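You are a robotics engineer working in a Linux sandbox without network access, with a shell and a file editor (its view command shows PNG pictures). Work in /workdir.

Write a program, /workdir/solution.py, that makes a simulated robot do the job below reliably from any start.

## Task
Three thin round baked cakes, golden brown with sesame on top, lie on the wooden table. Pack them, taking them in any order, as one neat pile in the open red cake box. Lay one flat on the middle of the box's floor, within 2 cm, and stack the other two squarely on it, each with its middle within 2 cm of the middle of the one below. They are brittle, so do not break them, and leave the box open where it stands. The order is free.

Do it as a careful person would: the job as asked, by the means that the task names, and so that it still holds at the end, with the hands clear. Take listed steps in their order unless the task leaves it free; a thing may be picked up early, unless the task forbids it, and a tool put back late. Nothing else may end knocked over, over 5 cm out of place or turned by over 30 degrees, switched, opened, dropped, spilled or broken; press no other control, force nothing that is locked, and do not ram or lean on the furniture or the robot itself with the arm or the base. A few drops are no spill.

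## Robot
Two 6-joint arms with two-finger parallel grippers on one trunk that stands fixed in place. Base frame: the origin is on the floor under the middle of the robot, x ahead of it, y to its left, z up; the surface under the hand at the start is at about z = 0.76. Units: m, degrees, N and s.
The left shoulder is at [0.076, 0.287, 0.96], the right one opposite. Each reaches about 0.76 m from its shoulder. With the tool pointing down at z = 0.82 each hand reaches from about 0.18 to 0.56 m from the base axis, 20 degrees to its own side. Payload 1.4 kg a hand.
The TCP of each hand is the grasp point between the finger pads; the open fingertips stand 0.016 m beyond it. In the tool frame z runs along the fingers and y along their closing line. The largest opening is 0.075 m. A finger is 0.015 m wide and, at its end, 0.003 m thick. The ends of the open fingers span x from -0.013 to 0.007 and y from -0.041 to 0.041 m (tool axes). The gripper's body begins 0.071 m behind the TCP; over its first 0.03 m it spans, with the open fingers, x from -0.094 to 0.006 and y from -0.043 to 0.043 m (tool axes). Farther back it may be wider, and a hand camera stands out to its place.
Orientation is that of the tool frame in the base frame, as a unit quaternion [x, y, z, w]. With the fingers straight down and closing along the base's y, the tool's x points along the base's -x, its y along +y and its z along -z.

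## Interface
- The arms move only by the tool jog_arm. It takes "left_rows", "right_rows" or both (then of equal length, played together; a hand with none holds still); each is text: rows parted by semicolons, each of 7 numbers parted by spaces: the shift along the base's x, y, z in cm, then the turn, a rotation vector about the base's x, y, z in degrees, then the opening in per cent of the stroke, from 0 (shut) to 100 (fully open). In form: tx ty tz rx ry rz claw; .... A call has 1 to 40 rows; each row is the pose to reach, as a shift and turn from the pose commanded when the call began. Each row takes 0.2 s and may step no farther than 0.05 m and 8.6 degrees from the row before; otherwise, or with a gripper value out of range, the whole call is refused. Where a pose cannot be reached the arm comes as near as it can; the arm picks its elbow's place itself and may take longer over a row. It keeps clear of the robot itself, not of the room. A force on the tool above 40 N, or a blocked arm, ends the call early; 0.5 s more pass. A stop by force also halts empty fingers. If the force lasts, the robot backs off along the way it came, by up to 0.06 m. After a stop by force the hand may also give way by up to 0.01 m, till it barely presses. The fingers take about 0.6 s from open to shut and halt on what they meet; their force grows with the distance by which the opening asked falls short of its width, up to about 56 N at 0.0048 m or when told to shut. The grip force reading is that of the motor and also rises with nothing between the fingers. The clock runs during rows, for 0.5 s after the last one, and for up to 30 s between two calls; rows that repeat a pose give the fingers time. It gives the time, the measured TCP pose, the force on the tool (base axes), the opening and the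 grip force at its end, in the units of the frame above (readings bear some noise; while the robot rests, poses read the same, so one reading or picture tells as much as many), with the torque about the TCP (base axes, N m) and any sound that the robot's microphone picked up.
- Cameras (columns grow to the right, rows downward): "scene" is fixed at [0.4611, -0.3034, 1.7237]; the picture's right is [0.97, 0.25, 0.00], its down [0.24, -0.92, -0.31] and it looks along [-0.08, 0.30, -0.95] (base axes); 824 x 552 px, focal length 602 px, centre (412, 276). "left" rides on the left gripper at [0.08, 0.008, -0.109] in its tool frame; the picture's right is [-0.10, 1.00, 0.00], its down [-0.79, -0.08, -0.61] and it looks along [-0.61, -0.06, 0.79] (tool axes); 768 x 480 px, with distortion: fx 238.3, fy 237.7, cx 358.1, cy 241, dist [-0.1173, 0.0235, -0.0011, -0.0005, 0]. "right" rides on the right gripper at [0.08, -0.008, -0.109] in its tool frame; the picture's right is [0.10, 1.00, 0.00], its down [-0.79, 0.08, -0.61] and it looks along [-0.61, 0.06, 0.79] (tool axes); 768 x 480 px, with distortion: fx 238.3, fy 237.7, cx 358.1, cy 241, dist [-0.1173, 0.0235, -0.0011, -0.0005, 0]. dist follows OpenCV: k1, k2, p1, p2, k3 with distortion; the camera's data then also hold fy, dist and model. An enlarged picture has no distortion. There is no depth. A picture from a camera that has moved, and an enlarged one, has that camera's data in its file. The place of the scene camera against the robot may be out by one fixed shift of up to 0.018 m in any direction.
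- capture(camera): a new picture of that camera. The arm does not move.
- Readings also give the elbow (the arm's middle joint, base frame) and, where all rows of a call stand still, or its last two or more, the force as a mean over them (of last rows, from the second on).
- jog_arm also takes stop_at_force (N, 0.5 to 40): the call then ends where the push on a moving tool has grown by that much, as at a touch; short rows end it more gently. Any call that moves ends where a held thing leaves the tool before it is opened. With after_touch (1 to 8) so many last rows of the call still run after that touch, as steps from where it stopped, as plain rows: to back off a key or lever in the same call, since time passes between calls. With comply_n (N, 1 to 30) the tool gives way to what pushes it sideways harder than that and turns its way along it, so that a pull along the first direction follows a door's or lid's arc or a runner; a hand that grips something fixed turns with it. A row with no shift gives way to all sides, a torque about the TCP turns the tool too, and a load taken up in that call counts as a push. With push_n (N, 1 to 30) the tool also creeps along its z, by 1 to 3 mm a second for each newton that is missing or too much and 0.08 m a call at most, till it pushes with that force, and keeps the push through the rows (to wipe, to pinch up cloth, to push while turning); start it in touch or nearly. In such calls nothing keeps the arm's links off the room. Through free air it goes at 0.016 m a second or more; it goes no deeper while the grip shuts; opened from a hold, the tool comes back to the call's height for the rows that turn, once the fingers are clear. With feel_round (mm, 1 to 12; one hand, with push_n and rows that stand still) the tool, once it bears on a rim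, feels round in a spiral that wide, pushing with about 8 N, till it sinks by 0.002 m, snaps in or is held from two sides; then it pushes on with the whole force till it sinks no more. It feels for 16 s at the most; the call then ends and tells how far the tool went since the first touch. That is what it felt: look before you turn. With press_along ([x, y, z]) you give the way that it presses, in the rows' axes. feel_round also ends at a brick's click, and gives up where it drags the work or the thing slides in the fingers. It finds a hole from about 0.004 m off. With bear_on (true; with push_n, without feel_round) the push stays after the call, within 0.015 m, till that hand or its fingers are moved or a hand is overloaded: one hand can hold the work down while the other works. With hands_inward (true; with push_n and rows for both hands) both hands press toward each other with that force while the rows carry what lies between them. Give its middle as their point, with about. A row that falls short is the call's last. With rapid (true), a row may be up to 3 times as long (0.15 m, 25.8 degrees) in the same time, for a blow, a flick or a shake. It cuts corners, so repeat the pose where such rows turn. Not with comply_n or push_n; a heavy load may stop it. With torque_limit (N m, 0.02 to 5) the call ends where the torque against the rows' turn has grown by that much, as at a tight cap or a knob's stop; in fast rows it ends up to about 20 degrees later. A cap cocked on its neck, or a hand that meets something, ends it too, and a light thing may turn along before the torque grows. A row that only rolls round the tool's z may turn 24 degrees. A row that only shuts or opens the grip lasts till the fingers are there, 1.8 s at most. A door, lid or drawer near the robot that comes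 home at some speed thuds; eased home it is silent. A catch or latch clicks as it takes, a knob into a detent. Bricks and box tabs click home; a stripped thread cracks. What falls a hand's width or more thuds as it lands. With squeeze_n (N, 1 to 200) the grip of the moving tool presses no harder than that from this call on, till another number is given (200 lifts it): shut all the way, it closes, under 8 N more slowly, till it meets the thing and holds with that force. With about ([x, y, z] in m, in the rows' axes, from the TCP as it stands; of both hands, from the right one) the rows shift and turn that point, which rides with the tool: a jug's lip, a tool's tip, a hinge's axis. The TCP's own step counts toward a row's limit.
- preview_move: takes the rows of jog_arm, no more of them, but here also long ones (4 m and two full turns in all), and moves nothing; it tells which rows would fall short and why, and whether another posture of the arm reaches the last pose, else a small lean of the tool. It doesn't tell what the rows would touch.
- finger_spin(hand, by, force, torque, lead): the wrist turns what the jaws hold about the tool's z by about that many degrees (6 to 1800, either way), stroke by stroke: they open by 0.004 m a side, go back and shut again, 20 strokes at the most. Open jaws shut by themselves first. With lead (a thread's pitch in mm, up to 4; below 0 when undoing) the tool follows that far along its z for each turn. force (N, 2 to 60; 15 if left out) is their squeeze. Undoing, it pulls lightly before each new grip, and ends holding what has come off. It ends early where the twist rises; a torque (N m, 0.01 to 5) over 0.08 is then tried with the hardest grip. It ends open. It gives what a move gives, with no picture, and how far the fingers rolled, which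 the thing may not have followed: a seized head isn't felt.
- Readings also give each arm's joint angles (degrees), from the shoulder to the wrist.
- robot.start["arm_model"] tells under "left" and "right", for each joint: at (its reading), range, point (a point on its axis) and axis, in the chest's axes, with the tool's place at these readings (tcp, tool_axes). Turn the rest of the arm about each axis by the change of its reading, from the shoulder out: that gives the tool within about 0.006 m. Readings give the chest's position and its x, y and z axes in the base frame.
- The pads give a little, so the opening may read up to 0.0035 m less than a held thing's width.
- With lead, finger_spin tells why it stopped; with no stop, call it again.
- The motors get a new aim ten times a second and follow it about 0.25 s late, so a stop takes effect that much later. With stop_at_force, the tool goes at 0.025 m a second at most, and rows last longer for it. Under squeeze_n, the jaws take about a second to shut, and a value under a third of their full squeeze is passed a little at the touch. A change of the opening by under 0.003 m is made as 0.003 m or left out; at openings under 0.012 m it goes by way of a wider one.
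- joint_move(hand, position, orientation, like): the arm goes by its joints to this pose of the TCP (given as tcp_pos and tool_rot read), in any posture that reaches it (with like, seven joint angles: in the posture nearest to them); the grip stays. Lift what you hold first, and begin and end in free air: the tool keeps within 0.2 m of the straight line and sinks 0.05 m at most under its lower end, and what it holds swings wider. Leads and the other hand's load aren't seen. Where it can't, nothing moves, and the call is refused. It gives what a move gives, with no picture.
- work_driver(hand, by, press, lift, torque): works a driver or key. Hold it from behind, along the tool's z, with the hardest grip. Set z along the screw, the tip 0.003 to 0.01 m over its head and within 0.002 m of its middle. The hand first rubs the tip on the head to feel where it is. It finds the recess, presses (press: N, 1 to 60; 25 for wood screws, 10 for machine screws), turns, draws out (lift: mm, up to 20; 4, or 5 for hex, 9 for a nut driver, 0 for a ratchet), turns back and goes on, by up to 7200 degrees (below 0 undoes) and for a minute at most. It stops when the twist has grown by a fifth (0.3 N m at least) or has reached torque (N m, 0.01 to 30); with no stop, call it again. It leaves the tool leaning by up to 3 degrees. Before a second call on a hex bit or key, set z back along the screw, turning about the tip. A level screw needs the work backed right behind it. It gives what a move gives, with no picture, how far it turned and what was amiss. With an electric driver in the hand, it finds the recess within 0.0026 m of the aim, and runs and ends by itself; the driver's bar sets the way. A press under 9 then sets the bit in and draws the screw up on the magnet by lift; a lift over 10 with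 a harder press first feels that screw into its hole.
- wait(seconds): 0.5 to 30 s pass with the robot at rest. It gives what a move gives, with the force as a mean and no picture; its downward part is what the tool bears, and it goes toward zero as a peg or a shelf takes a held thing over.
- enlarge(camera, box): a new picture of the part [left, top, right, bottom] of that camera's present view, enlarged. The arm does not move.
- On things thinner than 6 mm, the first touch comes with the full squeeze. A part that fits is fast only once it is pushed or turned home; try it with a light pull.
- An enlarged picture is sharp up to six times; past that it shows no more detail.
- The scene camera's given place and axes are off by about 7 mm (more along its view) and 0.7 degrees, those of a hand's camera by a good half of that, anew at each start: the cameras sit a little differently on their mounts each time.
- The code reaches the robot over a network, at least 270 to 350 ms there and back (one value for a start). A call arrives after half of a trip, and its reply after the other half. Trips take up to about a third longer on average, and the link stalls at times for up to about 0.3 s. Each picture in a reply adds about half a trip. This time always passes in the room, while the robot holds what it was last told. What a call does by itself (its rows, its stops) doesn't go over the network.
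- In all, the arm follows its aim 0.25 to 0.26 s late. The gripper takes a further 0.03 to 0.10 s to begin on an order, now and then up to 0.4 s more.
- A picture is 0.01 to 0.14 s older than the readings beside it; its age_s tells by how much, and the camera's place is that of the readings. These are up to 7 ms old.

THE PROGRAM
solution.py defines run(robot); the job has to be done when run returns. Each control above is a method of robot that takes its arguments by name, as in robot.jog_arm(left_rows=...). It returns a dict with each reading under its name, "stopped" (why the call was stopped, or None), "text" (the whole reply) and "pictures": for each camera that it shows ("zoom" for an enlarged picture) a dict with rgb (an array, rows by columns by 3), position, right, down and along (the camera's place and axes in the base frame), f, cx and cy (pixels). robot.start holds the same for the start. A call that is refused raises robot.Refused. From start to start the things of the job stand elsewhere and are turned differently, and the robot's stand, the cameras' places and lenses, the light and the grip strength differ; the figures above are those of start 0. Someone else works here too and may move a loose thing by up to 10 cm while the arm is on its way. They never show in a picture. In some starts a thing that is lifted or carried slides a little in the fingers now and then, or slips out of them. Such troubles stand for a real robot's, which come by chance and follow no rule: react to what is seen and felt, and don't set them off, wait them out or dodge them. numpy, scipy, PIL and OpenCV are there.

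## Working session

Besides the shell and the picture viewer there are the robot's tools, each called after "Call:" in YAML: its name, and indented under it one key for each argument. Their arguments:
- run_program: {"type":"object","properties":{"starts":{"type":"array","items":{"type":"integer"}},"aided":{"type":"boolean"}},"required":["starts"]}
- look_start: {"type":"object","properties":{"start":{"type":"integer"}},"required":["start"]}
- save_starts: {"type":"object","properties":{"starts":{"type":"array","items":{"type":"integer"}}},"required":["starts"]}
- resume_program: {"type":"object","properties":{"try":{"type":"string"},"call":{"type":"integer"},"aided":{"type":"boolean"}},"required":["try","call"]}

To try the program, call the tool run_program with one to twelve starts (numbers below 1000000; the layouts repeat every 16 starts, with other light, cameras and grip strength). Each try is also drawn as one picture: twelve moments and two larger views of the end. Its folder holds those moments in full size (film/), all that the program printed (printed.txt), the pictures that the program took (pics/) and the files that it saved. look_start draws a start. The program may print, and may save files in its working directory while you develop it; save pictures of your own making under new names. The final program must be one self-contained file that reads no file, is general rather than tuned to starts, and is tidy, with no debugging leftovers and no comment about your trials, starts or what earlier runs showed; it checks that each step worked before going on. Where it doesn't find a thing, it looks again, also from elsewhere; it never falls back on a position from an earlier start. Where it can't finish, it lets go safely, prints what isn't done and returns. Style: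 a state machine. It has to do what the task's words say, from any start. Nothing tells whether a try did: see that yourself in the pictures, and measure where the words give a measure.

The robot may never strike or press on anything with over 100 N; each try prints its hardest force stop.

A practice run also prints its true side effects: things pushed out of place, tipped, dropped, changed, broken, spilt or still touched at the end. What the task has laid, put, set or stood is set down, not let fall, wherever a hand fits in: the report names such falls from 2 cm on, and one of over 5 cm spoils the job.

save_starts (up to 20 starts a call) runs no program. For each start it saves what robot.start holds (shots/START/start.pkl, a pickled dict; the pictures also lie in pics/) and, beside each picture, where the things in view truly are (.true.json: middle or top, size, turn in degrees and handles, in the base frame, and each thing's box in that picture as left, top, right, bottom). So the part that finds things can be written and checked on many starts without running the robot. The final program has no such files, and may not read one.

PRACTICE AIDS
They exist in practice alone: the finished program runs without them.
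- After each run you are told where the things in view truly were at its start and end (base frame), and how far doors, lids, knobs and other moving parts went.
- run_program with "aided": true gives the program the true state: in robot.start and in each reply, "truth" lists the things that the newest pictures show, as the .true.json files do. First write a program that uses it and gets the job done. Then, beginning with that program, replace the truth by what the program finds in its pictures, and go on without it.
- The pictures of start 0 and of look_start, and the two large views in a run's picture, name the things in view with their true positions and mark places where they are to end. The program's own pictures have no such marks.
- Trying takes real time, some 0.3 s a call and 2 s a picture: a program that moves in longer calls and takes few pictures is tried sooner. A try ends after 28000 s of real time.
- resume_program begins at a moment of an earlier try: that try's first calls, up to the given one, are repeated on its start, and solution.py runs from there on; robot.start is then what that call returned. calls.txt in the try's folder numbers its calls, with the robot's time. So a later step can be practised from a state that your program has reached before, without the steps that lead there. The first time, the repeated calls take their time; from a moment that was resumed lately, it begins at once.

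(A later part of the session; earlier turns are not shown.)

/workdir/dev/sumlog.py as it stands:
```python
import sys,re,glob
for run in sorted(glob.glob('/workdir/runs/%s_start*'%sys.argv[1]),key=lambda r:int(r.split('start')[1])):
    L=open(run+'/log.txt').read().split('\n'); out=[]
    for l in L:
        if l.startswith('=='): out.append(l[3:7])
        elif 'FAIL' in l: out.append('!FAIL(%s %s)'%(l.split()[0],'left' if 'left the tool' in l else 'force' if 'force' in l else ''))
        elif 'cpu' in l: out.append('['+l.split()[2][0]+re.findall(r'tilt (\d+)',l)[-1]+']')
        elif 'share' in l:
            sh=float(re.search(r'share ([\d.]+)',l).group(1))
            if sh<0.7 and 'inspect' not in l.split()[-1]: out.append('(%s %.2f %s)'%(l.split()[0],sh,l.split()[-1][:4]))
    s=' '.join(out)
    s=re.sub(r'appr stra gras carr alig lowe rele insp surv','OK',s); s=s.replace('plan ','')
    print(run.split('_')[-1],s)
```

Call:
run_program:
  starts: [60,61,62,63,64,65,66,67,68,69,70,71]

```text
start 60: the program ran to its end; ended at 175 s after 92 calls; force stops 0; side effects: none; picture: runs/026_start60/film.png
truly, at the start (base frame, m): baked cake middle [0.341, 0.121, 0.768], turned 99.0 degrees; cake box top [0.643, -0.036, 0.761], turned 16.0 degrees; baked cake middle [0.396, -0.045, 0.768], turned -78.0 degrees; baked cake middle [0.354, -0.197, 0.768], turned 15.0 degrees; cake box lid middle [0.616, 0.058, 0.903], turned to 98.1 degrees (shut 0.0, open 105.0); cake box middle [0.643, -0.036, 0.785], turned 16.0 degrees
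truly, at the end (base frame, m): baked cake middle [0.647, -0.033, 0.77], turned -91.0 degrees; cake box top [0.643, -0.036, 0.761], turned 16.0 degrees; baked cake middle [0.651, -0.033, 0.786], turned -3.0 degrees; baked cake middle [0.656, -0.029, 0.801], turned 92.0 degrees
truly, parts that move: cake box lid turns from 0 (shut) to 105 (open) degrees: 98.1 at the start, 98.1 to 98.1 on the way, 98.1 at the end

start 61: the program ran to its end; ended at 215 s after 112 calls; force stops 0; side effects: none; picture: runs/026_start61/film.png
truly, at the start (base frame, m): baked cake middle [0.4, 0.175, 0.768], turned 33.0 degrees; cake box top [0.646, 0.024, 0.761], turned 14.0 degrees; baked cake middle [0.393, 0.066, 0.768], turned 25.0 degrees; baked cake middle [0.356, -0.311, 0.768], turned 131.0 degrees; cake box lid middle [0.622, 0.119, 0.903], turned to 98.1 degrees (shut 0.0, open 105.0); cake box middle [0.646, 0.024, 0.785], turned 14.0 degrees
truly, at the end (base frame, m): baked cake middle [0.651, 0.026, 0.77], turned 4.0 degrees; cake box top [0.646, 0.024, 0.761], turned 14.0 degrees; baked cake middle [0.655, 0.029, 0.786], turned 126.0 degrees; baked cake middle [0.654, 0.027, 0.801], turned 39.0 degrees
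truly, parts that move: cake box lid turns from 0 (shut) to 105 (open) degrees: 98.1 at the start, 98.1 to 98.1 on the way, 98.1 at the end

start 62: the program ran to its end; ended at 166 s after 86 calls; force stops 0; side effects: none; picture: runs/026_start62/film.png
truly, at the start (base frame, m): baked cake middle [0.334, 0.16, 0.768], turned -28.0 degrees; cake box top [0.536, 0.009, 0.761], turned 146.0 degrees; baked cake middle [0.336, -0.057, 0.768], turned 114.0 degrees; baked cake middle [0.389, -0.212, 0.768], turned -169.0 degrees; cake box lid middle [0.481, -0.072, 0.903], turned to 98.1 degrees (shut 0.0, open 105.0); cake box middle [0.536, 0.009, 0.785], turned 146.0 degrees
truly, at the end (base frame, m): baked cake middle [0.534, 0.009, 0.77], turned -25.0 degrees; cake box top [0.536, 0.009, 0.761], turned 146.0 degrees; baked cake middle [0.537, 0.006, 0.786], turned 123.0 degrees; baked cake middle [0.538, 0.007, 0.801], turned -144.0 degrees
truly, parts that move: cake box lid turns from 0 (shut) to 105 (open) degrees: 98.1 at the start, 98.1 to 98.1 on the way, 98.1 at the end

start 63: the program ran to its end; ended at 173 s after 96 calls; force stops 0; side effects: none; picture: runs/026_start63/film.png
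truly, at the start (base frame, m): baked cake middle [0.336, 0.041, 0.768], turned -75.0 degrees; cake box top [0.613, -0.016, 0.761], turned -32.0 degrees; baked cake middle [0.377, -0.12, 0.768], turned 75.0 degrees; baked cake middle [0.483, -0.283, 0.768], turned -125.0 degrees; cake box lid middle [0.665, 0.067, 0.903], turned to 98.1 degrees (shut 0.0, open 105.0); cake box middle [0.613, -0.016, 0.785], turned -32.0 degrees
truly, at the end (base frame, m): baked cake middle [0.615, -0.014, 0.77], turned 86.0 degrees; cake box top [0.613, -0.016, 0.761], turned -32.0 degrees; baked cake middle [0.613, -0.014, 0.786], turned -113.0 degrees; baked cake middle [0.614, -0.015, 0.801], turned -88.0 degrees; dough log middle [0.613, 0.56, 0.775]; dough log middle [0.607, 0.631, 0.776]; dough tray middle [0.632, 0.464, 0.776], turned 6.0 degrees
truly, parts that move: cake box lid turns from 0 (shut) to 105 (open) degrees: 98.1 at the start, 98.1 to 98.1 on the way, 98.1 at the end

start 64: the program ran to its end; ended at 234 s after 126 calls; force stops 0; side effects: none; picture: runs/026_start64/film.png
truly, at the start (base frame, m): baked cake middle [0.354, 0.189, 0.768], turned -10.0 degrees; cake box top [0.581, 0.028, 0.761], turned -149.0 degrees; baked cake middle [0.357, 0.083, 0.768], turned -22.0 degrees; baked cake middle [0.359, -0.318, 0.768], turned -102.0 degrees; cake box lid middle [0.631, -0.056, 0.903], turned to 98.1 degrees (shut 0.0, open 105.0); cake box middle [0.581, 0.028, 0.785], turned -149.0 degrees
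truly, at the end (base frame, m): baked cake middle [0.586, 0.032, 0.77], turned 3.0 degrees; cake box top [0.581, 0.028, 0.761], turned -149.0 degrees; baked cake middle [0.59, 0.035, 0.786], turned -4.0 degrees; baked cake middle [0.588, 0.034, 0.801], turned -90.0 degrees; dough log middle [0.664, 0.61, 0.775]; dough tray middle [0.682, 0.514, 0.776], turned 6.0 degrees
truly, parts that move: cake box lid turns from 0 (shut) to 105 (open) degrees: 98.1 at the start, 98.1 to 98.1 on the way, 98.1 at the end

start 65: the program ran to its end; ended at 174 s after 92 calls; force stops 0; side effects: none; picture: runs/026_start65/film.png
truly, at the start (base frame, m): baked cake middle [0.336, 0.113, 0.768], turned -162.0 degrees; cake box top [0.624, -0.047, 0.761], turned 148.0 degrees; baked cake middle [0.327, -0.03, 0.768], turned 143.0 degrees; baked cake middle [0.43, -0.221, 0.768], turned -10.0 degrees; cake box lid middle [0.572, -0.131, 0.903], turned to 98.1 degrees (shut 0.0, open 105.0); cake box middle [0.624, -0.047, 0.785], turned 148.0 degrees
truly, at the end (base frame, m): baked cake middle [0.628, -0.048, 0.77], turned 163.0 degrees; cake box top [0.624, -0.047, 0.761], turned 148.0 degrees; baked cake middle [0.629, -0.051, 0.786], turned -134.0 degrees; baked cake middle [0.627, -0.05, 0.801], turned -18.0 degrees; dough log middle [0.613, 0.56, 0.775]; dough log middle [0.607, 0.631, 0.776]
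truly, parts that move: cake box lid turns from 0 (shut) to 105 (open) degrees: 98.1 at the start, 98.1 to 98.1 on the way, 98.1 at the end

start 66: the program ran to its end; ended at 172 s after 93 calls; force stops 0; side effects: none; picture: runs/026_start66/film.png
truly, at the start (base frame, m): baked cake middle [0.347, 0.149, 0.768], turned -70.0 degrees; cake box top [0.674, 0.049, 0.761], turned 31.0 degrees; baked cake middle [0.421, -0.018, 0.768], turned 135.0 degrees; baked cake middle [0.435, -0.217, 0.768], turned -112.0 degrees; cake box lid middle [0.623, 0.132, 0.903], turned to 98.1 degrees (shut 0.0, open 105.0); cake box middle [0.674, 0.049, 0.785], turned 31.0 degrees
truly, at the end (base frame, m): baked cake middle [0.674, 0.056, 0.77], turned -96.0 degrees; cake box top [0.674, 0.049, 0.761], turned 31.0 degrees; baked cake middle [0.673, 0.054, 0.786], turned 135.0 degrees; baked cake middle [0.671, 0.051, 0.801], turned -82.0 degrees
truly, parts that move: cake box lid turns from 0 (shut) to 105 (open) degrees: 98.1 at the start, 98.1 to 98.1 on the way, 98.1 at the end

start 67: the program ran to its end; ended at 201 s after 104 calls; force stops 0; side effects: none; picture: runs/026_start67/film.png
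truly, at the start (base frame, m): baked cake middle [0.305, 0.194, 0.768], turned -58.0 degrees; cake box top [0.664, 0.058, 0.761], turned -54.0 degrees; baked cake middle [0.354, 0.075, 0.768], turned 156.0 degrees; baked cake middle [0.334, -0.199, 0.768], turned -150.0 degrees; cake box middle [0.664, 0.058, 0.785], turned -54.0 degrees; cake box lid middle [0.743, 0.115, 0.903], turned to 98.1 degrees (shut 0.0, open 105.0)
truly, at the end (base frame, m): baked cake middle [0.667, 0.057, 0.77], turned 157.0 degrees; cake box top [0.664, 0.058, 0.761], turned -54.0 degrees; baked cake middle [0.664, 0.059, 0.786], turned -19.0 degrees; baked cake middle [0.667, 0.06, 0.801], turned -103.0 degrees; dough tray middle [0.632, 0.564, 0.776], turned 6.0 degrees; plastic sheet middle [0.658, 0.509, 0.779], its own corners [[0.443, 0.698, 0.804], [0.494, 0.275, 0.766], [0.854, 0.299, 0.801], [0.816, 0.755, 0.798]], 93% lying open; raw cake middle [0.599, -0.694, 0.777]
truly, parts that move: cake box lid turns from 0 (shut) to 105 (open) degrees: 98.1 at the start, 98.1 to 98.1 on the way, 98.1 at the end

start 68: the program ran to its end; ended at 171 s after 92 calls; force stops 0; side effects: none; picture: runs/026_start68/film.png
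truly, at the start (base frame, m): baked cake middle [0.475, 0.197, 0.768], turned -98.0 degrees; cake box top [0.674, 0.002, 0.761], turned -141.0 degrees; baked cake middle [0.434, -0.069, 0.768], turned 168.0 degrees; baked cake middle [0.367, -0.255, 0.768], turned -178.0 degrees; cake box lid middle [0.736, -0.074, 0.903], turned to 98.1 degrees (shut 0.0, open 105.0); cake box middle [0.674, 0.002, 0.785], turned -141.0 degrees
truly, at the end (base frame, m): baked cake middle [0.68, 0.003, 0.77], turned 168.0 degrees; cake box top [0.674, 0.002, 0.761], turned -141.0 degrees; baked cake middle [0.681, 0.005, 0.786], turned 169.0 degrees; baked cake middle [0.677, 0.003, 0.801], turned -109.0 degrees
truly, parts that move: cake box lid turns from 0 (shut) to 105 (open) degrees: 98.1 at the start, 98.1 to 98.1 on the way, 98.1 at the end

start 69: the program ran to its end; ended at 185 s after 99 calls; force stops 0; side effects: none; picture: runs/026_start69/film.png
truly, at the start (base frame, m): baked cake middle [0.368, 0.161, 0.768], turned 95.0 degrees; cake box top [0.59, -0.018, 0.761], turned -44.0 degrees; baked cake middle [0.383, 0.036, 0.768], turned 46.0 degrees; baked cake middle [0.429, -0.27, 0.768], turned 68.0 degrees; cake box middle [0.59, -0.018, 0.785], turned -44.0 degrees; cake box lid middle [0.658, 0.052, 0.903], turned to 98.1 degrees (shut 0.0, open 105.0)
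truly, at the end (base frame, m): baked cake middle [0.594, -0.015, 0.77], turned 36.0 degrees; cake box top [0.59, -0.018, 0.761], turned -44.0 degrees; baked cake middle [0.592, -0.015, 0.786], turned 90.0 degrees; baked cake middle [0.593, -0.018, 0.801], turned 88.0 degrees
truly, parts that move: cake box lid turns from 0 (shut) to 105 (open) degrees: 98.1 at the start, 98.1 to 98.1 on the way, 98.1 at the end

start 70: the program ran to its end; ended at 162 s after 88 calls; force stops 0; side effects: none; picture: runs/026_start70/film.png
truly, at the start (base frame, m): baked cake middle [0.376, 0.104, 0.768], turned 130.0 degrees; cake box top [0.657, -0.033, 0.761], turned 149.0 degrees; baked cake middle [0.344, -0.097, 0.768], turned -26.0 degrees; baked cake middle [0.342, -0.228, 0.768], turned 96.0 degrees; cake box lid middle [0.606, -0.117, 0.903], turned to 98.1 degrees (shut 0.0, open 105.0); cake box middle [0.657, -0.033, 0.785], turned 149.0 degrees
truly, at the end (base frame, m): baked cake middle [0.658, -0.033, 0.77], turned 137.0 degrees; cake box top [0.657, -0.033, 0.761], turned 149.0 degrees; baked cake middle [0.66, -0.034, 0.786], turned -12.0 degrees; baked cake middle [0.662, -0.036, 0.801], turned 106.0 degrees
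truly, parts that move: cake box lid turns from 0 (shut) to 105 (open) degrees: 98.1 at the start, 98.1 to 98.1 on the way, 98.1 at the end

start 71: the program ran to its end; ended at 233 s after 112 calls; force stops 0; side effects: none; picture: runs/026_start71/film.png
truly, at the start (base frame, m): baked cake middle [0.354, 0.097, 0.768], turned -91.0 degrees; cake box top [0.707, 0.018, 0.761], turned 173.0 degrees; baked cake middle [0.328, -0.035, 0.768], turned -9.0 degrees; baked cake middle [0.374, -0.135, 0.768], turned 131.0 degrees; cake box lid middle [0.696, -0.08, 0.903], turned to 98.1 degrees (shut 0.0, open 105.0)
truly, at the end (base frame, m): baked cake middle [0.706, 0.023, 0.77], turned -70.0 degrees; cake box top [0.707, 0.018, 0.761], turned 173.0 degrees; baked cake middle [0.702, 0.025, 0.786], turned 24.0 degrees; baked cake middle [0.702, 0.024, 0.801], turned 149.0 degrees
truly, parts that move: cake box lid turns from 0 (shut) to 105 (open) degrees: 98.1 at the start, 98.1 to 98.1 on the way, 98.1 at the end
```

```bash
cd /workdir/dev && python3 sumlog.py 026; python3 err.py 026 | cut -c1-210
```

```text
start60 surv [r50] gaug [r40] appr stra gras carr alig lowe rele insp (box 0.69 o010) surv [r45] OK [r45] OK [r45] fini
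start61 surv [r55] gaug [r50] OK [r50] appr stra gras !FAIL(t98.4 left) with surv [r50] appr stra (cake 0.65 o021) gras carr alig lowe rele insp surv [r50] OK [r50] fini
start62 surv [l30] gaug [l25] OK [l50] OK [l40] OK [l40] fini
start63 surv [r40] gaug [r40] appr stra (cake 0.00 o004) with surv [r40] appr stra gras carr alig (box 0.69 o012) lowe rele insp surv [r40] appr stra gras carr alig (box 0.69 o022) lowe rele insp surv [r40] appr stra gras carr alig (box 0.68 o033) lowe rele insp (box 0.67 o034) surv [r40] fini
start64 surv [l35] gaug [l30] appr stra gras !FAIL(t39.8 left) with surv [l30] OK [l35] appr stra (cake 0.02 o021) with surv [l30] OK [r35] gaug [r40] OK [r40] fini
start65 surv [l55] gaug [l45] OK [l50] OK [l50] OK [l50] fini
start66 surv [r58] gaug [r55] OK [r60] appr stra (cake 0.66 o015) (cake 0.64 o016) gras carr alig lowe rele insp surv [r58] OK [r58] fini
start67 surv [l45] gaug [l45] OK [l50] OK [l45] appr stra gras !FAIL(t141.6 left) with surv [l50] appr (box 0.00 o028) stra gras carr alig lowe rele insp surv [l50] fini
start68 surv [r55] gaug [r55] OK [l50] gaug [r55] OK [l55] OK [l55] fini
start69 surv [r35] gaug [r35] appr stra (cake 0.05 o004) with surv [r40] OK [r40] OK [l40] gaug [l40] OK [l40] fini
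start70 surv [l55] gaug [l55] OK [l55] OK [l55] OK [l55] fini
start71 surv [l58] gaug [r58] gaug [l58] appr stra gras carr alig (box 0.69 o011) lowe rele insp surv [l60] OK [l60] appr stra gras !FAIL(t167.8 left) with surv [l60] appr stra gras carr alig (cake 0.35 o035) lowe !FAIL(t210.4 left) with surv peer (box 0.67 o038) (cake 0.50 o039) (cake 0.68 o040) [l60] fini
026_start60 1 tilt 40 err [4.8 4.3] overshoot [1.3 2.6] rest [3.5 1.7] fit moved [-3.5  0.1  5.3] lean 142.6 share 0.99 held [ 4.5  0.1 21.7]
026_start60 2 tilt 45 err [5.6 1.2] overshoot [ 0.1 -0.1] rest [5.5 1.3] fit moved [-1.2  0.1  2. ] lean 135.4 share 0.99 held [ 7.   0.2 19.5]
026_start60 3 tilt 45 err [7.  3.8] overshoot [1.9 1.7] rest [5.1 2.1] fit moved [ 0.2 -0.1  0.4] lean 135.2 share 0.96 held [ 8.7 -0.1 16.9]
026_start61 1 tilt 50 err [5.5 2.3] overshoot [2.4 1.5] rest [3.1 0.8] fit moved [-0.3 -0.   1.7] lean 132.1 share 1.0 held [11.1 -0.  17.1]
026_start61 2 tilt 50 err [5.7 3.7] overshoot [0.9 0.4] rest [4.8 3.3] fit moved [-0.6  0.2  2.5] lean 130.0 share 0.98 held [ 7.8  0.2 17.8]
026_start61 3 tilt 50 err [ 1.1 -0.8] overshoot [2.1 0.2] rest [-1. -1.] fit moved [-0.9  0.1  3.8] lean 133.0 share 0.87 held [10.3  0.1 20.1]
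026_start62 1 tilt 25 err [-1.1 -0.9] overshoot [ 0.3 -1.3] rest [-1.4  0.4] fit moved [-0.6 -0.1  0.6] lean 156.5 share 1.0 held [ 6.5 -0.1 18.4]
026_start62 2 tilt 50 err [ 2.1 -2. ] overshoot [ 1.9 -1.6] rest [ 0.2 -0.4] fit moved [1.  0.1 1.6] lean 134.1 share 0.81 held [10.6  0.1 17.3]
026_start62 3 tilt 40 err [-0.2  0.6] overshoot [ 1.3 -1. ] rest [-1.5  1.6] fit moved [-0.4 -0.3  0.2] lean 142.2 share 0.99 held [ 9.7 -0.3 17. ]
026_start63 1 tilt 40 err [1.3 1.8] overshoot [1.6 1.2] rest [-0.3  0.6] fit moved [-0.3  0.5  0.1] lean 140.6 share 1.0 held [ 8.1  0.5 16.3]
026_start63 2 tilt 40 err [-1.4 -1. ] overshoot [0.7 0.9] rest [-2.1 -1.9] fit moved [-1.8  0.1  2.2] lean 141.9 share 0.98 held [ 6.   0.1 18.6]
026_start63 3 tilt 40 err [ 1.6 -0.4] overshoot [ 1.4 -0.5] rest [0.2 0.1] fit moved [-0.8 -0.   0.8] lean 141.4 share 1.0 held [ 8.3 -0.  16.8]
026_start64 1 tilt 30 err [5.3 3.8] overshoot [1.1 0.5] rest [4.2 3.3] fit moved [ 0.1 -0.3 -0.2] lean 149.9 share 0.98 held [10.2 -0.3 15.9]
026_start64 2 tilt 30 err [7.8 3.4] overshoot [ 1.3 -0.5] rest [6.5 3.9] fit moved [ 0.1  0.2 -0.5] lean 150.1 share 1.0 held [ 7.1  0.2 16.2]
026_start64 3 tilt 40 err [1.3 0.6] overshoot [2.1 1.4] rest [-0.8 -0.8] fit moved [-1.8  0.2  4.4] lean 140.9 share 0.93 held [ 6.4  0.2 21.7]
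026_start65 1 tilt 45 err [ 4.3 -0.5] overshoot [2.3 0.3] rest [ 2.  -0.8] fit moved [ 1.   0.  -0.9] lean 134.5 share 0.91 held [ 9.7  0.  14.3]
026_start65 2 tilt 50 err [ 2.7 -3.8] overshoot [ 1.9 -1. ] rest [ 0.8 -2.8] fit moved [ 1.  -0.1 -1. ] lean 130.7 share 1.0 held [10.1 -0.1 14.2]
026_start65 3 tilt 50 err [ 2.3 -2.3] overshoot [ 1.1 -0.2] rest [ 1.2 -2.1] fit moved [-0.2  0.2  0.7] lean 133.0 share 0.96 held [10.4  0.2 16.8]
026_start66 1 tilt 55 err [0.9 9.2] overshoot [2.2 2.8] rest [-1.3  6.4] fit moved [ 0.2 -0.   1.1] lean 131.9 share 0.98 held [ 7.9 -0.  17.2]
026_start66 2 tilt 60 err [-0.3 -1.2] overshoot [1.8 0.4] rest [-2.1 -1.6] fit moved [-1.8  0.3  8.9] lean 133.7 share 0.91 held [ 7.6  0.3 25.2]
026_start66 3 tilt 58 err [ 0.3 -0. ] overshoot [0.2 1.2] rest [ 0.1 -1.2] fit moved [0.4 0.3 3.2] lean 130.5 share 0.89 held [ 8.4  0.4 20.8]
026_start67 1 tilt 45 err [1.8 0.2] overshoot [0.3 0.7] rest [ 1.5 -0.5] fit moved [ 0.9  0.2 -0. ] lean 134.2 share 0.92 held [ 9.1  0.2 15.8]
026_start67 2 tilt 50 err [-1.3  1.1] overshoot [ 1.8 -1.5] rest [-3.1  2.6] fit moved [-0.1 -0.1  0.7] lean 135.6 share 0.77 held [11.2 -0.1 16.2]
026_start67 3 tilt 50 err [1.4 1.1] overshoot [1.3 0.2] rest [0.1 0.9] fit moved [ 4.3 -0.2  0.9] lean 131.5 share 0.88 held [14.2 -0.2 19.6]
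026_start68 1 tilt 55 err [5.9 1.1] overshoot [2.8 1.7] rest [ 3.1 -0.6] fit moved [-0.8 -0.1  1.6] lean 132.7 share 1.0 held [10.3 -0.1 17.3]
026_start68 2 tilt 55 err [2.8 2.6] overshoot [0.7 0.7] rest [2.1 1.9] fit moved [-2.1  0.   2.9] lean 130.5 share 0.95 held [10.6  0.  18. ]
026_start68 3 tilt 55 err [ 1.7 -2.2] overshoot [-0.1 -0.8] rest [ 1.8 -1.4] fit moved [-0.1  0.3 -0.3] lean 131.4 share 1.0 held [ 9.7  0.3 15.8]
026_start69 1 tilt 40 err [3.7 2.5] overshoot [2.1 1.4] rest [1.6 1.1] fit moved [3.3 0.2 3. ] lean 140.0 share 1.0 held [12.6  0.2 19.5]
026_start69 2 tilt 40 err [-1.4  0.8] overshoot [1.2 0.9] rest [-2.6 -0.1] fit moved [-1.1  0.   2.1] lean 142.4 share 1.0 held [ 6.7  0.  18.7]
026_start69 3 tilt 40 err [ 2.2 -1.6] overshoot [ 1.4 -1.8] rest [0.8 0.2] fit moved [-0.6  0.3  0.6] lean 141.0 share 0.86 held [ 8.4  0.3 16.7]
026_start70 1 tilt 55 err [0.7 1.3] overshoot [ 1.2 -0.6] rest [-0.5  1.9] fit moved [1.5 0.2 2.5] lean 132.3 share 0.96 held [ 8.2  0.2 19.4]
026_start70 2 tilt 55 err [ 2.3 -0.5] overshoot [ 1.6 -0.8] rest [0.7 0.3] fit moved [ 1.4  0.2 -1.3] lean 131.7 share 0.95 held [10.7  0.2 14.7]
026_start70 3 tilt 55 err [ 4.4 -4.8] overshoot [ 2.2 -0.8] rest [ 2.2 -4. ] fit moved [ 2.3  0.2 -2. ] lean 131.4 share 0.91 held [12.6  0.2 14.4]
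026_start71 1 tilt 58 err [4. 4.] overshoot [-0.   0.3] rest [4.  3.7] fit moved [ 1.   0.  -0.1] lean 131.0 share 0.9 held [10.9  0.  14.9]
026_start71 2 tilt 60 err [1.1 1.5] overshoot [ 1.3 -0.7] rest [-0.2  2.2] fit moved [0.2 0.  1.2] lean 131.0 share 0.89 held [ 8.4  0.  17.1]
mean [  2.5   0.8   1.4   0.2  -0.    0.1   1.4 136.5] sd [2.4 2.6 0.7 1.1 1.5 0.2 2.1 6.4]
[[1.0, 0.27, 0.04, -0.01, -0.24, -0.03], [0.27, 1.0, -0.02, -0.29, -0.03, 0.16]]
```

View /workdir/runs/026_start60/film.png

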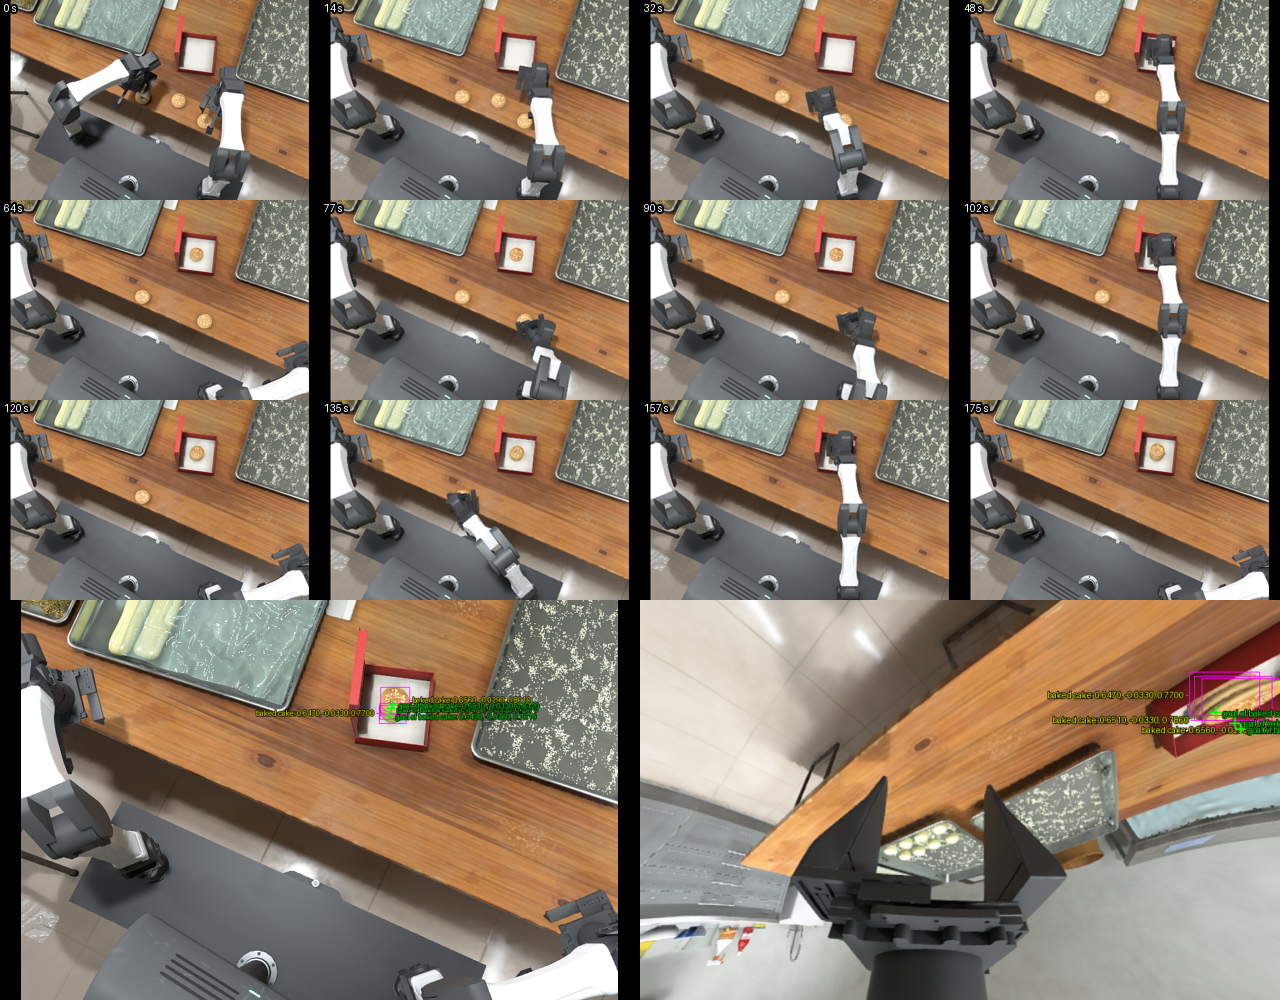

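```bash
cd /workdir/runs/026_start71 && awk '/t167.8/{f=1} f' log.txt | cut -c1-230 | tail -n +14 | head -70
```

```text
    found at 760.0 [(array([712.7,  44.4, 760.3]), 0.86), (array([ 375.3, -105.1,  759.7]), 0.9)]
    box share 0.90 hand moves [ 1.9  2.4 -1.4] [ 0.4  0.7 -0.3] o030_box.jpg
    bearings True shift [-1.7 25.9 -4.5] twist [-4.1  2.4  2.6] mount [-3.6 -1.8  5. ] 1.0
    cake [ 374.9 -103.9  758. ] moved [-0.2  1.1 -2. ] lean 0.1 share 0.99 ses 0.186 0.44 o031_approach.jpg
== straddle
  t188.0 l n4  at [354.2 -85.2 811.8] lag [ 1.9 -1.2  5.9] [-0.5  0.2  0. ] F [0.7, 0.9, 2.3] w 0.0748 0.0   
    cake [ 374.3 -104.4  759.6] moved [-0.6 -0.5 -0.4] lean 0.1 share 0.94 ses 0.169 0.37 o032_straddle.jpg
  t190.8 l n4  at [350.6 -83.3 783.7] lag [0.5 0.4 3.8] [-0.2  0.5 -0.1] F [0.7, 0.8, 0.6] w 0.0748 0.1   
    cake [ 374.4 -105.7  760.2] moved [ 0.  -1.3  0.2] lean 0.1 share 0.85 ses 0.141 0.34 o033_straddle.jpg
  t193.6 l n4  at [ 368.8 -103.8  783.2] lag [-1.6 -1.   3.9] [-0.5  0.  -0.1] F [-3.1, 3.3, 1.3] w 0.0748 0.1   
    cake [ 375.3 -105.3  760.2] moved [1.  0.4 0.2] lean 0.1 share 0.90 ses 0.084 0.37 o034_straddle.jpg
  t195.7 l n1  at [ 370.3 -100.9  776.2] lag [-2.9 -0.2  2.3] [-0.1 -0.1  0.1] F [-2.0, 2.1, 1.1] w 0.0748 0.1   
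== grasp
  t197.8 l n1  at [ 370.2 -100.9  776. ] lag [-3.  -0.2  2.1] [-0.1 -0.1  0.2] F [-1.0, 1.9, 1.9] w 0.067 7.4  {'squeeze_n': 4.0} 
  t200.5 l n9  at [368.2 -98.4 846.2] lag [ -3.3   3.4 -11.7] [ 1.2  0.9 -0.1] F [2.1, -2.7, -1.9] w 0.067 7.5   
   held [ 7.3  0.  15.7] place [708.4  44.9 793. ] 60
== carry
  t206.6 l n21  at [698.7  45.7 880. ] lag [-2.  -2.4  3. ] [ 0.1  0.2 -0.1] F [-16.3, 7.0, -0.5] w 0.067 7.9   
== align
    cake [ 4.3 -0.  14. ] moved [-3.  -0.  -1.8] lean 128.7 share 0.35 ses 0.004 0.01 o035_align.jpg
    cake [16.1  0.1 24.3] moved [8.7 0.1 8.6] lean 134.5 share 0.95 ses 0.096 0.42 o036_align.jpg
    box share 0.79 hand moves [-2.   1.5  0.1] [0.2 1.3 0.5] o037_box.jpg
    bearings True shift [-0.3 19.7  0.6] twist [-5.4  1.4  1.6] mount [-3.6 -1.8  5. ] 1.0
   held [16.1  0.1 24.3] place [708.4  44.9 793. ] 60
== lower
  t210.4 l n4 FAIL at [699.2  48.1 849.1] lag [ 0.7 -3.   8.6] [-0.5 -0.2 -0.1] F [9.4, -4.9, -0.7] w 0.0537 0.1   ['stopped in row 6 (left hand): the held thing left the tool; the commanded pose is now the ']
   final miss [ -2.8   1.8 -30. ]
== withdraw
  t212.2 l n1  at [698.5  47.3 847.9] lag [-0.7 -0.8 -1.2] [ 0.   0.1 -0. ] F [-1.4, 1.0, -0.1] w 0.0748 0.0   
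  t213.2 l n1  at [695.6  48.2 844.7] lag [ -2.9   0.9 -15.3] [ 0.4  1.  -0.1] F [0.9, 0.0, -2.2] w 0.0748 0.1   
== survey
  t218.4 l n20  at [269.1 519.3 998.3] lag [-0.9 -0.7 -1.7] [0.1 0.1 0.2] F [-2.2, -3.2, -1.5] w 0.0748 0.0   
    found at 760.0 [(array([712.5,  45.5, 760.6]), 0.62)]
   box (array([714.5,  38. , 760. ]), 173) loose [] pile [array([ 1.2, -5.9,  1. ]), array([ 5.7, -7.5, 17. ])]
== peer
  t225.7 l n23  at [692.8  54.7 882.6] lag [1.2 2.6 5.5] [-0.3 -0.4  0.8] F [-14.8, 6.9, -0.1] w 0.0748 0.0   
    box share 0.67 hand moves [1.7 3.1 0.3] [-0.  -0.   0.1] o038_box.jpg
    bearings True shift [ 1.4 22.8  0.9] twist [-5.4  1.3  1.7] mount [-3.6 -1.8  5. ] 1.0
    cake [714.1  45.  761.3] moved [ 4.3 -1.1  0.3] lean 0.0 share 0.50 ses 0.075 0.39 o039_peer.jpg
    found at 761.0 []
    cake [709.5  46.1 776.8] moved [-0.2 -0.1 -0.2] lean 0.1 share 0.68 ses 0.032 0.48 o040_peer.jpg
    found at 777.0 [(array([731.6,  35.8, 779.3]), 0.56)]
    cake [709.3  44.7 793.5] moved [-0.5 -1.4  0.5] lean 0.2 share 1.00 ses 0.170 0.47 o041_peer.jpg
    found at 793.0 [(array([709.8,  44.6, 793.2]), 0.99)]
   box (array([714.5,  38. , 760. ]), 173) loose [] pile [array([ 1.2, -5.9,  1. ]), array([ 5.7, -7.5, 17. ]), array([ 6., -6., 33.])]
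== plan
   cpu 0.0 left 0.21 [ 375.3 -105.3  760. ] hd -41 tilt 48 | 0.89 [708.4  44.9 793. ] hd -23 tilt 60 |
== finish
  t232.8 l n20  at [269.3 518.5 998.1] lag [-0.7 -1.5 -1.9] [0.  0.1 0.3] F [-1.2, -1.1, -1.7] w 0.0748 0.0   
```

```bash
cd /workdir/runs/026_start71 && python3 -c "
from PIL import Image
import glob
fs=[glob.glob('o%03d_*'%i)[0] for i in (34,35,36,38,39,40) if glob.glob('o%03d_*'%i)]
im=Image.new('RGB',(1260,600))
for k,f in enumerate(fs):
    a=Image.open(f); a.thumbnail((420,300)); im.paste(a,(420*(k%3),300*(k//3)))
im.save('/tmp/m.png')"
```

```text
(no output)
```

View /tmp/m.png

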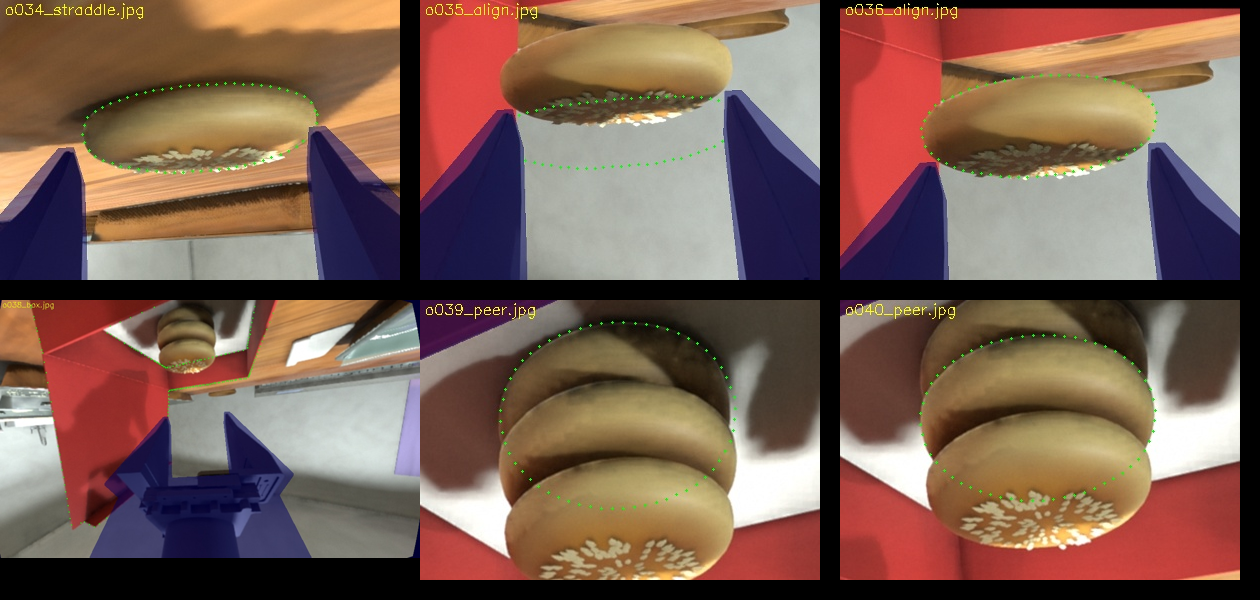

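```bash
cd /workdir/runs && for r in 019 020 021 025 026; do for d in ${r}_start*; do echo -n "${d#*start}:"; grep -h "squeeze_n" $d/log.txt | sed -E 's/.* w ([0-9.]+) ([0-9.]+).*/\2/' | tr '\n' ' '; echo -n " | "; done; echo; done; grep -h "left the tool" 0{19,20,21,25,26}_start*/log.txt | wc -l; for d in 0{19,20,21,25,26}_start*; do awk -v d=$d '/^==/{s=$2} /left the tool/{print d, s, $1, $6,$7,$8,$9}' $d/log.txt; done
```

```text
16:5.5 6.6 7.4  | 17:5.6 8.3 0.1 6.7  | 18:6.1 6.3 7.1 7.9  | 19:6.8 7.7 6.0  | 20:5.2 5.9 6.6  | 21:6.8 7.7 8.1  | 22:5.5 5.5 7.2  | 23:6.5 7.5 6.0  | 
24:7.4 5.3 7.8  | 25:5.8 5.7 5.7  | 26:6.9 6.4 7.1 7.3  | 27:6.3 6.6 6.8 7.0  | 28:4.8 5.4 7.7  | 29:6.3 7.6 6.3  | 30:7.3 6.6 6.7 5.4 6.8  | 31:5.8 6.8 7.7  | 32:5.8 6.4 8.0  | 33:6.0 5.3 6.1  | 34:8.1 5.9 6.0 6.0  | 35:5.5 7.0 7.4 6.2 5.6 6.1  | 
36:5.6 7.2 5.4 5.5 8.2 6.0 5.4 7.0 4.0  | 37:6.5 6.3 6.3  | 38:5.3 5.4 6.1  | 39:5.7 8.8 6.6 6.4  | 40:8.2 6.1 6.4  | 41:4.2 5.3 5.8 6.6  | 42:8.0 6.1 7.2  | 43:6.5 5.7 6.4  | 44:6.2 5.7 8.4  | 45:5.4 5.6 5.8  | 46:7.3 6.6 21.5  | 47:6.1 8.0 4.6  | 
48:6.3 6.3 8.2  | 49:5.9 7.2 6.4  | 50:5.6 6.8 6.0 4.8 7.3  | 51:6.3 6.6 6.4  | 52:5.8 5.1 5.7  | 53:8.1 6.3 6.3 7.5  | 54:5.6 5.8 6.1  | 55:6.0 6.2 6.2 6.9 6.5 6.7  | 56:5.9 7.5 8.4  | 57:5.3 7.2 5.5 7.0  | 58:6.8 7.8 6.4  | 59:8.5 8.3 6.6  | 
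60:6.5 7.1 7.8  | 61:5.2 4.9 5.8 7.7  | 62:7.2 7.2 6.2  | 63:6.1 6.2 7.1  | 64:5.9 7.8 8.3 7.8  | 65:5.9 8.3 5.9  | 66:6.1 5.6 5.6  | 67:6.1 3.8 6.3 8.0  | 68:5.3 5.3 6.7  | 69:7.5 8.4 7.5  | 70:5.5 5.5 5.9  | 71:6.0 6.1 8.7 7.4  | 
29
019_start18 grasp t38.0 [ 419.3 -215.2 841.5]
020_start26 carry t93.6 [571.2 -70.1 864.6] lag
020_start27 grasp t131.8 [326.5 90.2 849. ]
020_start30 grasp t36.5 [331.2 153.6 831.6] lag
020_start30 grasp t65.4 [332.6 163.4 827.4] lag
020_start34 carry t151.1 [452.2 64.5 841.9] lag
020_start35 grasp t38.0 [326.6 108.9 854.2] lag
020_start35 grasp t68.1 [322.8 110.4 815.6] lag
020_start35 grasp t205.6 [ 301.4 -165.5 824.9]
021_start36 grasp t35.6 [426.3 -59.4 839.8] lag
021_start36 grasp t68.6 [421.7 -64.6 852.5] lag
021_start36 grasp t103.3 [418.6 -67.5 822.6] lag
021_start36 grasp t137.9 [415.4 -68.5 851.9] lag
021_start36 grasp t170.3 [ 347.5 -248.8 854.6]
021_start36 grasp t200.4 [ 351.4 -245.9 828.6]
021_start39 grasp t86.8 [320.5 -20.2 845.6] lag
021_start41 grasp t87.5 [333.5 88.4 828.8] lag
025_start50 grasp t34.7 [440.6 -2.2 832. ]
025_start50 grasp t68.8 [432.8 1.6 850.5] lag
025_start53 grasp t89.2 [371.6 20.9 826.5] lag
025_start55 grasp t160.4 [ 351.1 -139.5 834.2]
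025_start55 grasp t197.1 [ 351.6 -134.9 847.4]
025_start55 carry t236.9 [501.4 -28.9 865.4] lag
025_start57 grasp t89.7 [336.8 82.4 826.1] lag
026_start61 grasp t98.4 [408.9 150.3 829.7] lag
026_start64 grasp t39.8 [333. 176.3 826. ]
026_start67 grasp t141.6 [ 305.3 -201.5 841.6]
026_start71 grasp t167.8 [ 370.9 -105.9 848.
026_start71 lower t210.4 [699.2 48.1 849.1] lag
```

```bash
cd /workdir/runs && grep -n -B8 -A22 "21.5 " 021_start46/log.txt | cut -c1-220 | sed -n 1,60p; echo ------; grep -n -B8 -A6 "0.1  {'squeeze" 019_start17/log.txt | cut -c1-220
```

```text
40-   held [10.1 -0.2 18.4] place [521.3  19.9 761. ] 25
41-== lower
42-  t45.7 l n6  at [524.2  20.1 812. ] lag [0.5 1.  7.7] [-0.7 -0.2 -0.3] F [-2.4, 2.0, 2.2] w 0.0672 6.8   
43-  t47.8 l n4  at [522.3  19.  790.8] lag [0.3 0.6 6.6] [-0.4  0.  -0.2] F [0.2, 1.1, 1.5] w 0.0672 7.1   
44-  t49.9 l n4  at [523.8  18.3 781.3] lag [ 1.5 -0.4  9. ] [-0.3 -0.2 -0.2] F [3.1, -2.3, 2.6] w 0.0672 6.9   
45-   final miss [-1.3  1.1  0.6]
46-== release
47-  t51.8 l n1  at [524.4  18.7 781.4] lag [ 2.1 -0.   9.1] [-0.3 -0.2 -0.1] F [0.1, 0.1, -0.1] w 0.075 0.1   
48:  t54.3 l n6  at [520.1  21.5 805.2] lag [ -2.2   2.8 -12.1] [ 0.5  0.9 -0.1] F [1.4, 0.2, -1.6] w 0.075 0.0   
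49-  t56.2 l n5  at [523.8  19.4 888.7] lag [ 1.2  0.3 -0.7] [ 0.1 -0.1  0.2] F [-5.1, 3.0, -2.9] w 0.075 0.0   
50-== inspect
51-    box share 0.92 hand moves [-0.7 -2.3  0.1] [ 0.7 -0.3 -0.1] o010_box.jpg
52-    bearings True shift [-13.6  16.1  -5.7] twist [ 0.3  1.8 -0.8] mount [ 3.8 -2.2  4. ] 1.0
53-    cake [520.5  18.7 761.2] moved [-0.7 -1.2  0.2] lean 0.1 share 0.83 ses 0.205 0.62 o011_inspect.jpg
54-    found at 761.0 [(array([520.5,  18.8, 761.3]), 0.87)]
55-   box (array([521.3,  19.9, 760. ]), 146) loose [array([321.2, -47.3, 760. ]), array([ 377. , -201.6,  760. ])] pile [array([-0. ,  1.4,  1. ])]
56-== survey
57-  t62.3 l n18  at [268.9 520.3 999.8] lag [-1.1  0.3 -0.2] [0.2 0.2 0.2] F [-1.2, -2.5, -2.5] w 0.075 0.2   
58-    found at 760.0 [(array([321.2, -47.3, 759.4]), 0.68), (array([519.1,  19.4, 759.4]), 0.78), (array([ 377. , -201.6,  759.4]), 0.84)]
59-   box (array([521.3,  19.9, 760. ]), 146) loose [array([321.2, -47.3, 760. ]), array([ 377. , -201.6,  760. ])] pile [array([-0. ,  1.4,  1. ])]
60-== plan
61-   cpu 2.4 left 0.28 [321.2 -47.3 760. ] hd -41 tilt 48 | 0.25 [520.8  19.1 777. ] hd -32 tilt 50 |
62-== approach
63-  t71.8 l n23  at [299.8 -28.8 863.4] lag [ 1.4 -1.2  5.4] [-0.6  0.1  0.3] F [0.8, 0.0, 2.1] w 0.075 0.2   
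64-    found at 760.0 [(array([519.1,  19.4, 759.4]), 0.77), (array([321.4, -47.3, 759.3]), 0.7), (array([ 377. , -201.6,  759.4]), 0.85)]
65-    box share 0.77 hand moves [ 1.2 -1.3 -0.3] [ 1.2 -0.9 -0.5] o012_box.jpg
66-    bearings True shift [-12.4  14.8  -6.1] twist [ 1.6  1.  -1.3] mount [ 3.8 -2.2  4. ] 1.0
67-    cake [320.  -47.  762.4] moved [-1.2  0.4  2.4] lean 0.1 share 0.99 ses 0.186 0.50 o013_approach.jpg
68-== straddle
69-  t76.5 l n4  at [298.5 -28.9 809.9] lag [ 1.3 -1.7  4. ] [ 0.2 -0.4  0.1] F [1.2, 0.1, 2.7] w 0.075 0.1   
70-    cake [319.4 -46.4 760.1] moved [-0.6  0.6  0.1] lean 0.1 share 0.96 ses 0.179 0.50 o014_straddle.jpg
--
122-  t134.9 l n4  at [ 374.3 -198.8  782.3] lag [1.2 0.2 6.4] [-0.4 -0.6  0.1] F [-3.8, 6.0, 0.6] w 0.075 0.0   
123-  t136.4 l n1  at [ 374.7 -200.5  781.2] lag [1.6 0.2 5.3] [-0.4 -0.6  0.1] F [-3.3, 6.0, 0.3] w 0.075 0.2   
124-  t138.0 l n1  at [ 374.6 -199.7  781.2] lag [1.5 1.  3.1] [-0.1 -0.5  0. ] F [-3.5, 5.7, 1.4] w 0.075 0.0   
125-  t139.5 l n1  at [ 374.9 -200.1  783. ] lag [1.8 0.6 2.7] [-0.1 -0.5  0. ] F [-3.5, 5.6, 0.3] w 0.075 0.0   
126-    cake [ 376.6 -203.7  761. ] moved [-0.4 -0.4  1. ] lean 0.1 share 0.94 ses 0.165 0.51 o027_straddle.jpg
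127-  t141.5 l n1  at [ 374.7 -200.2  781.8] lag [1.5 1.  5.8] [ 0.2 -0.1  0. ] F [-0.9, 2.0, 1.4] w 0.075 0.0   
128-  t143.0 l n1  at [ 374.7 -199.8  780.1] lag [1.5 1.4 6.7] [ 0.2 -0.1 -0. ] F [-2.2, 4.4, 1.7] w 0.075 0.0   
129-== grasp
130:  t145.1 l n1  at [ 375.6 -202.   780.8] lag [ 2.4 -0.8  7.4] [-0.3 -0.5  0.1] F [-2.9, 3.9, 1.2] w 0.0673 21.5  {'squeeze_n': 4.0} 
131-  t147.7 l n9  at [ 372.4 -197.4  842.2] lag [ -2.7   3.8 -16.6] [ 1.5  1.1 -0.1] F [0.0, 1.3, -3.5] w 0.0676 5.7   
132-   held [11.9  0.  17.1] place [524.4  17.6 793. ] 40
133-== carry
134-  t156.5 l n29  at [520.4  20.5 859.4] lag [-1.6  1.4  0.7] [ 0.1  0.  -0.3] F [-2.8, 2.3, -0.1] w 0.0676 6.2   
135-== align
136-    cake [11.8 -0.3 17.6] moved [-0.1 -0.3  0.4] lean 141.3 share 0.95 ses 0.110 0.46 o028_align.jpg
137-    cake [11.8 -0.4 17.6] moved [-0.1 -0.4  0.5] lean 141.3 share 0.95 ses 0.110 0.46 o029_align.jpg
138-    box share 0.88 hand moves [ 1.7  1.3 -0.1] [-0.2  0.3  0.4] o030_box.jpg
139-    bearings True shift [-12.6  17.   -7. ] twist [ 0.7  2.  -1.1] mount [ 3.8 -2.2  4. ] 1.0
140-   held [11.8 -0.3 17.6] place [524.4  17.6 793. ] 40
141-== lower
142-  t159.8 l n3  at [525.   19.  843.6] lag [0.8 0.8 6.2] [-0.   0.1 -0.2] F [0.1, 0.2, 1.6] w 0.0676 6.1   
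143-  t161.8 l n4  at [522.3  19.1 822.3] lag [0.4 0.8 4.5] [-0.2  0.4 -0.2] F [0.7, -0.3, 0.2] w 0.0676 6.3   
144-  t163.9 l n4  at [522.8  18.7 814.2] lag [0.5 0.4 7.7] [-0.3 -0.  -0.2] F [-0.1, 1.1, 1.5] w 0.0676 6.1   
145-   final miss [-0.1  0.4 -0.2]
146-== release
147-  t165.5 l n1  at [522.8  18.7 814.2] lag [0.5 0.4 7.7] [-0.3 -0.  -0.2] F [-1.0, 1.2, 1.9] w 0.075 0.1   
148-  t168.1 l n6  at [519.7  20.9 840. ] lag [ -2.6   2.6 -11.5] [ 0.4  0.9 -0.1] F [-0.9, 0.6, -2.2] w 0.075 0.1   
149-  t169.6 l n3  at [520.6  20.7 876.9] lag [ -1.4   1.5 -11.8] [0.5 0.7 0. ] F [0.1, 0.8, -3.3] w 0.075 0.1   
------
123-  t129.1 l n4  at [ 432.3 -198.7  784.1] lag [-0.1 -1.7  5.8] [-0.5 -0.4  0.2] F [-4.6, 6.4, 1.3] w 0.0749 0.0   
124-  t130.6 l n1  at [ 430.6 -194.4  775.8] lag [-1.8 -2.  -2.5] [0.1 0.  0.2] F [2.5, -6.7, -1.3] w 0.0749 0.1   
125-  t132.0 l n1  at [ 430.8 -194.1  776. ] lag [-4.5 -1.7 -8.4] [0.1 0.  0.2] F [-1.2, -1.1, -1.2] w 0.0749 0.1   
126-  t133.4 l n1  at [ 433.1 -190.1  776.4] lag [ -5.    2.3 -13.9] [0.9 0.4 0.4] F [-0.4, 0.3, -2.2] w 0.0749 0.0   
127-    cake [ 438.8 -197.3  761.5] moved [-0.1 -1.9  1.5] lean 0.0 share 0.87 ses 0.158 0.45 o027_straddle.jpg
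128-  t135.4 l n1  at [ 436.5 -197.2  786.9] lag [-2.2 -0.  -5. ] [-0.1  0.3  0.1] F [-1.4, 2.3, -1.0] w 0.0749 0.1   
129-  t136.8 l n1  at [ 436.9 -198.2  787.6] lag [-1.8 -1.   3.3] [-0.2  0.2  0.1] F [-2.8, 4.2, 0.8] w 0.0749 0.0   
130-== grasp
131:  t142.8 l n1  at [ 438.9 -200.1  789.4] lag [ 0.2 -2.9  5.1] [-0.8 -0.3 -0.1] F [0.2, 0.1, 1.6] w 0.0004 0.1  {'squeeze_n': 4.0} 
132-== withdraw
133-  t144.7 l n1  at [ 438.3 -199.2  788.6] lag [-0.4 -2.   4.3] [-0.5 -0.3 -0. ] F [-2.0, 4.6, 0.5] w 0.0749 0.0   
134-  t147.1 l n7  at [ 436.7 -197.5  846.5] lag [ -1.6   1.7 -13.5] [ 1.   0.6 -0.1] F [-1.2, 5.7, -1.9] w 0.0749 0.1   
135-== survey
136-  t152.8 l n23  at [268.3 517.9 999.5] lag [-1.7 -2.1 -0.5] [ 0.3 -0.2  0.2] F [-1.3, -1.4, -0.7] w 0.0749 0.0   
137-    found at 760.0 [(array([ 434.5, -207.8,  759.5]), 0.87), (array([639.8, -25.6, 760.4]), 0.76)]
```

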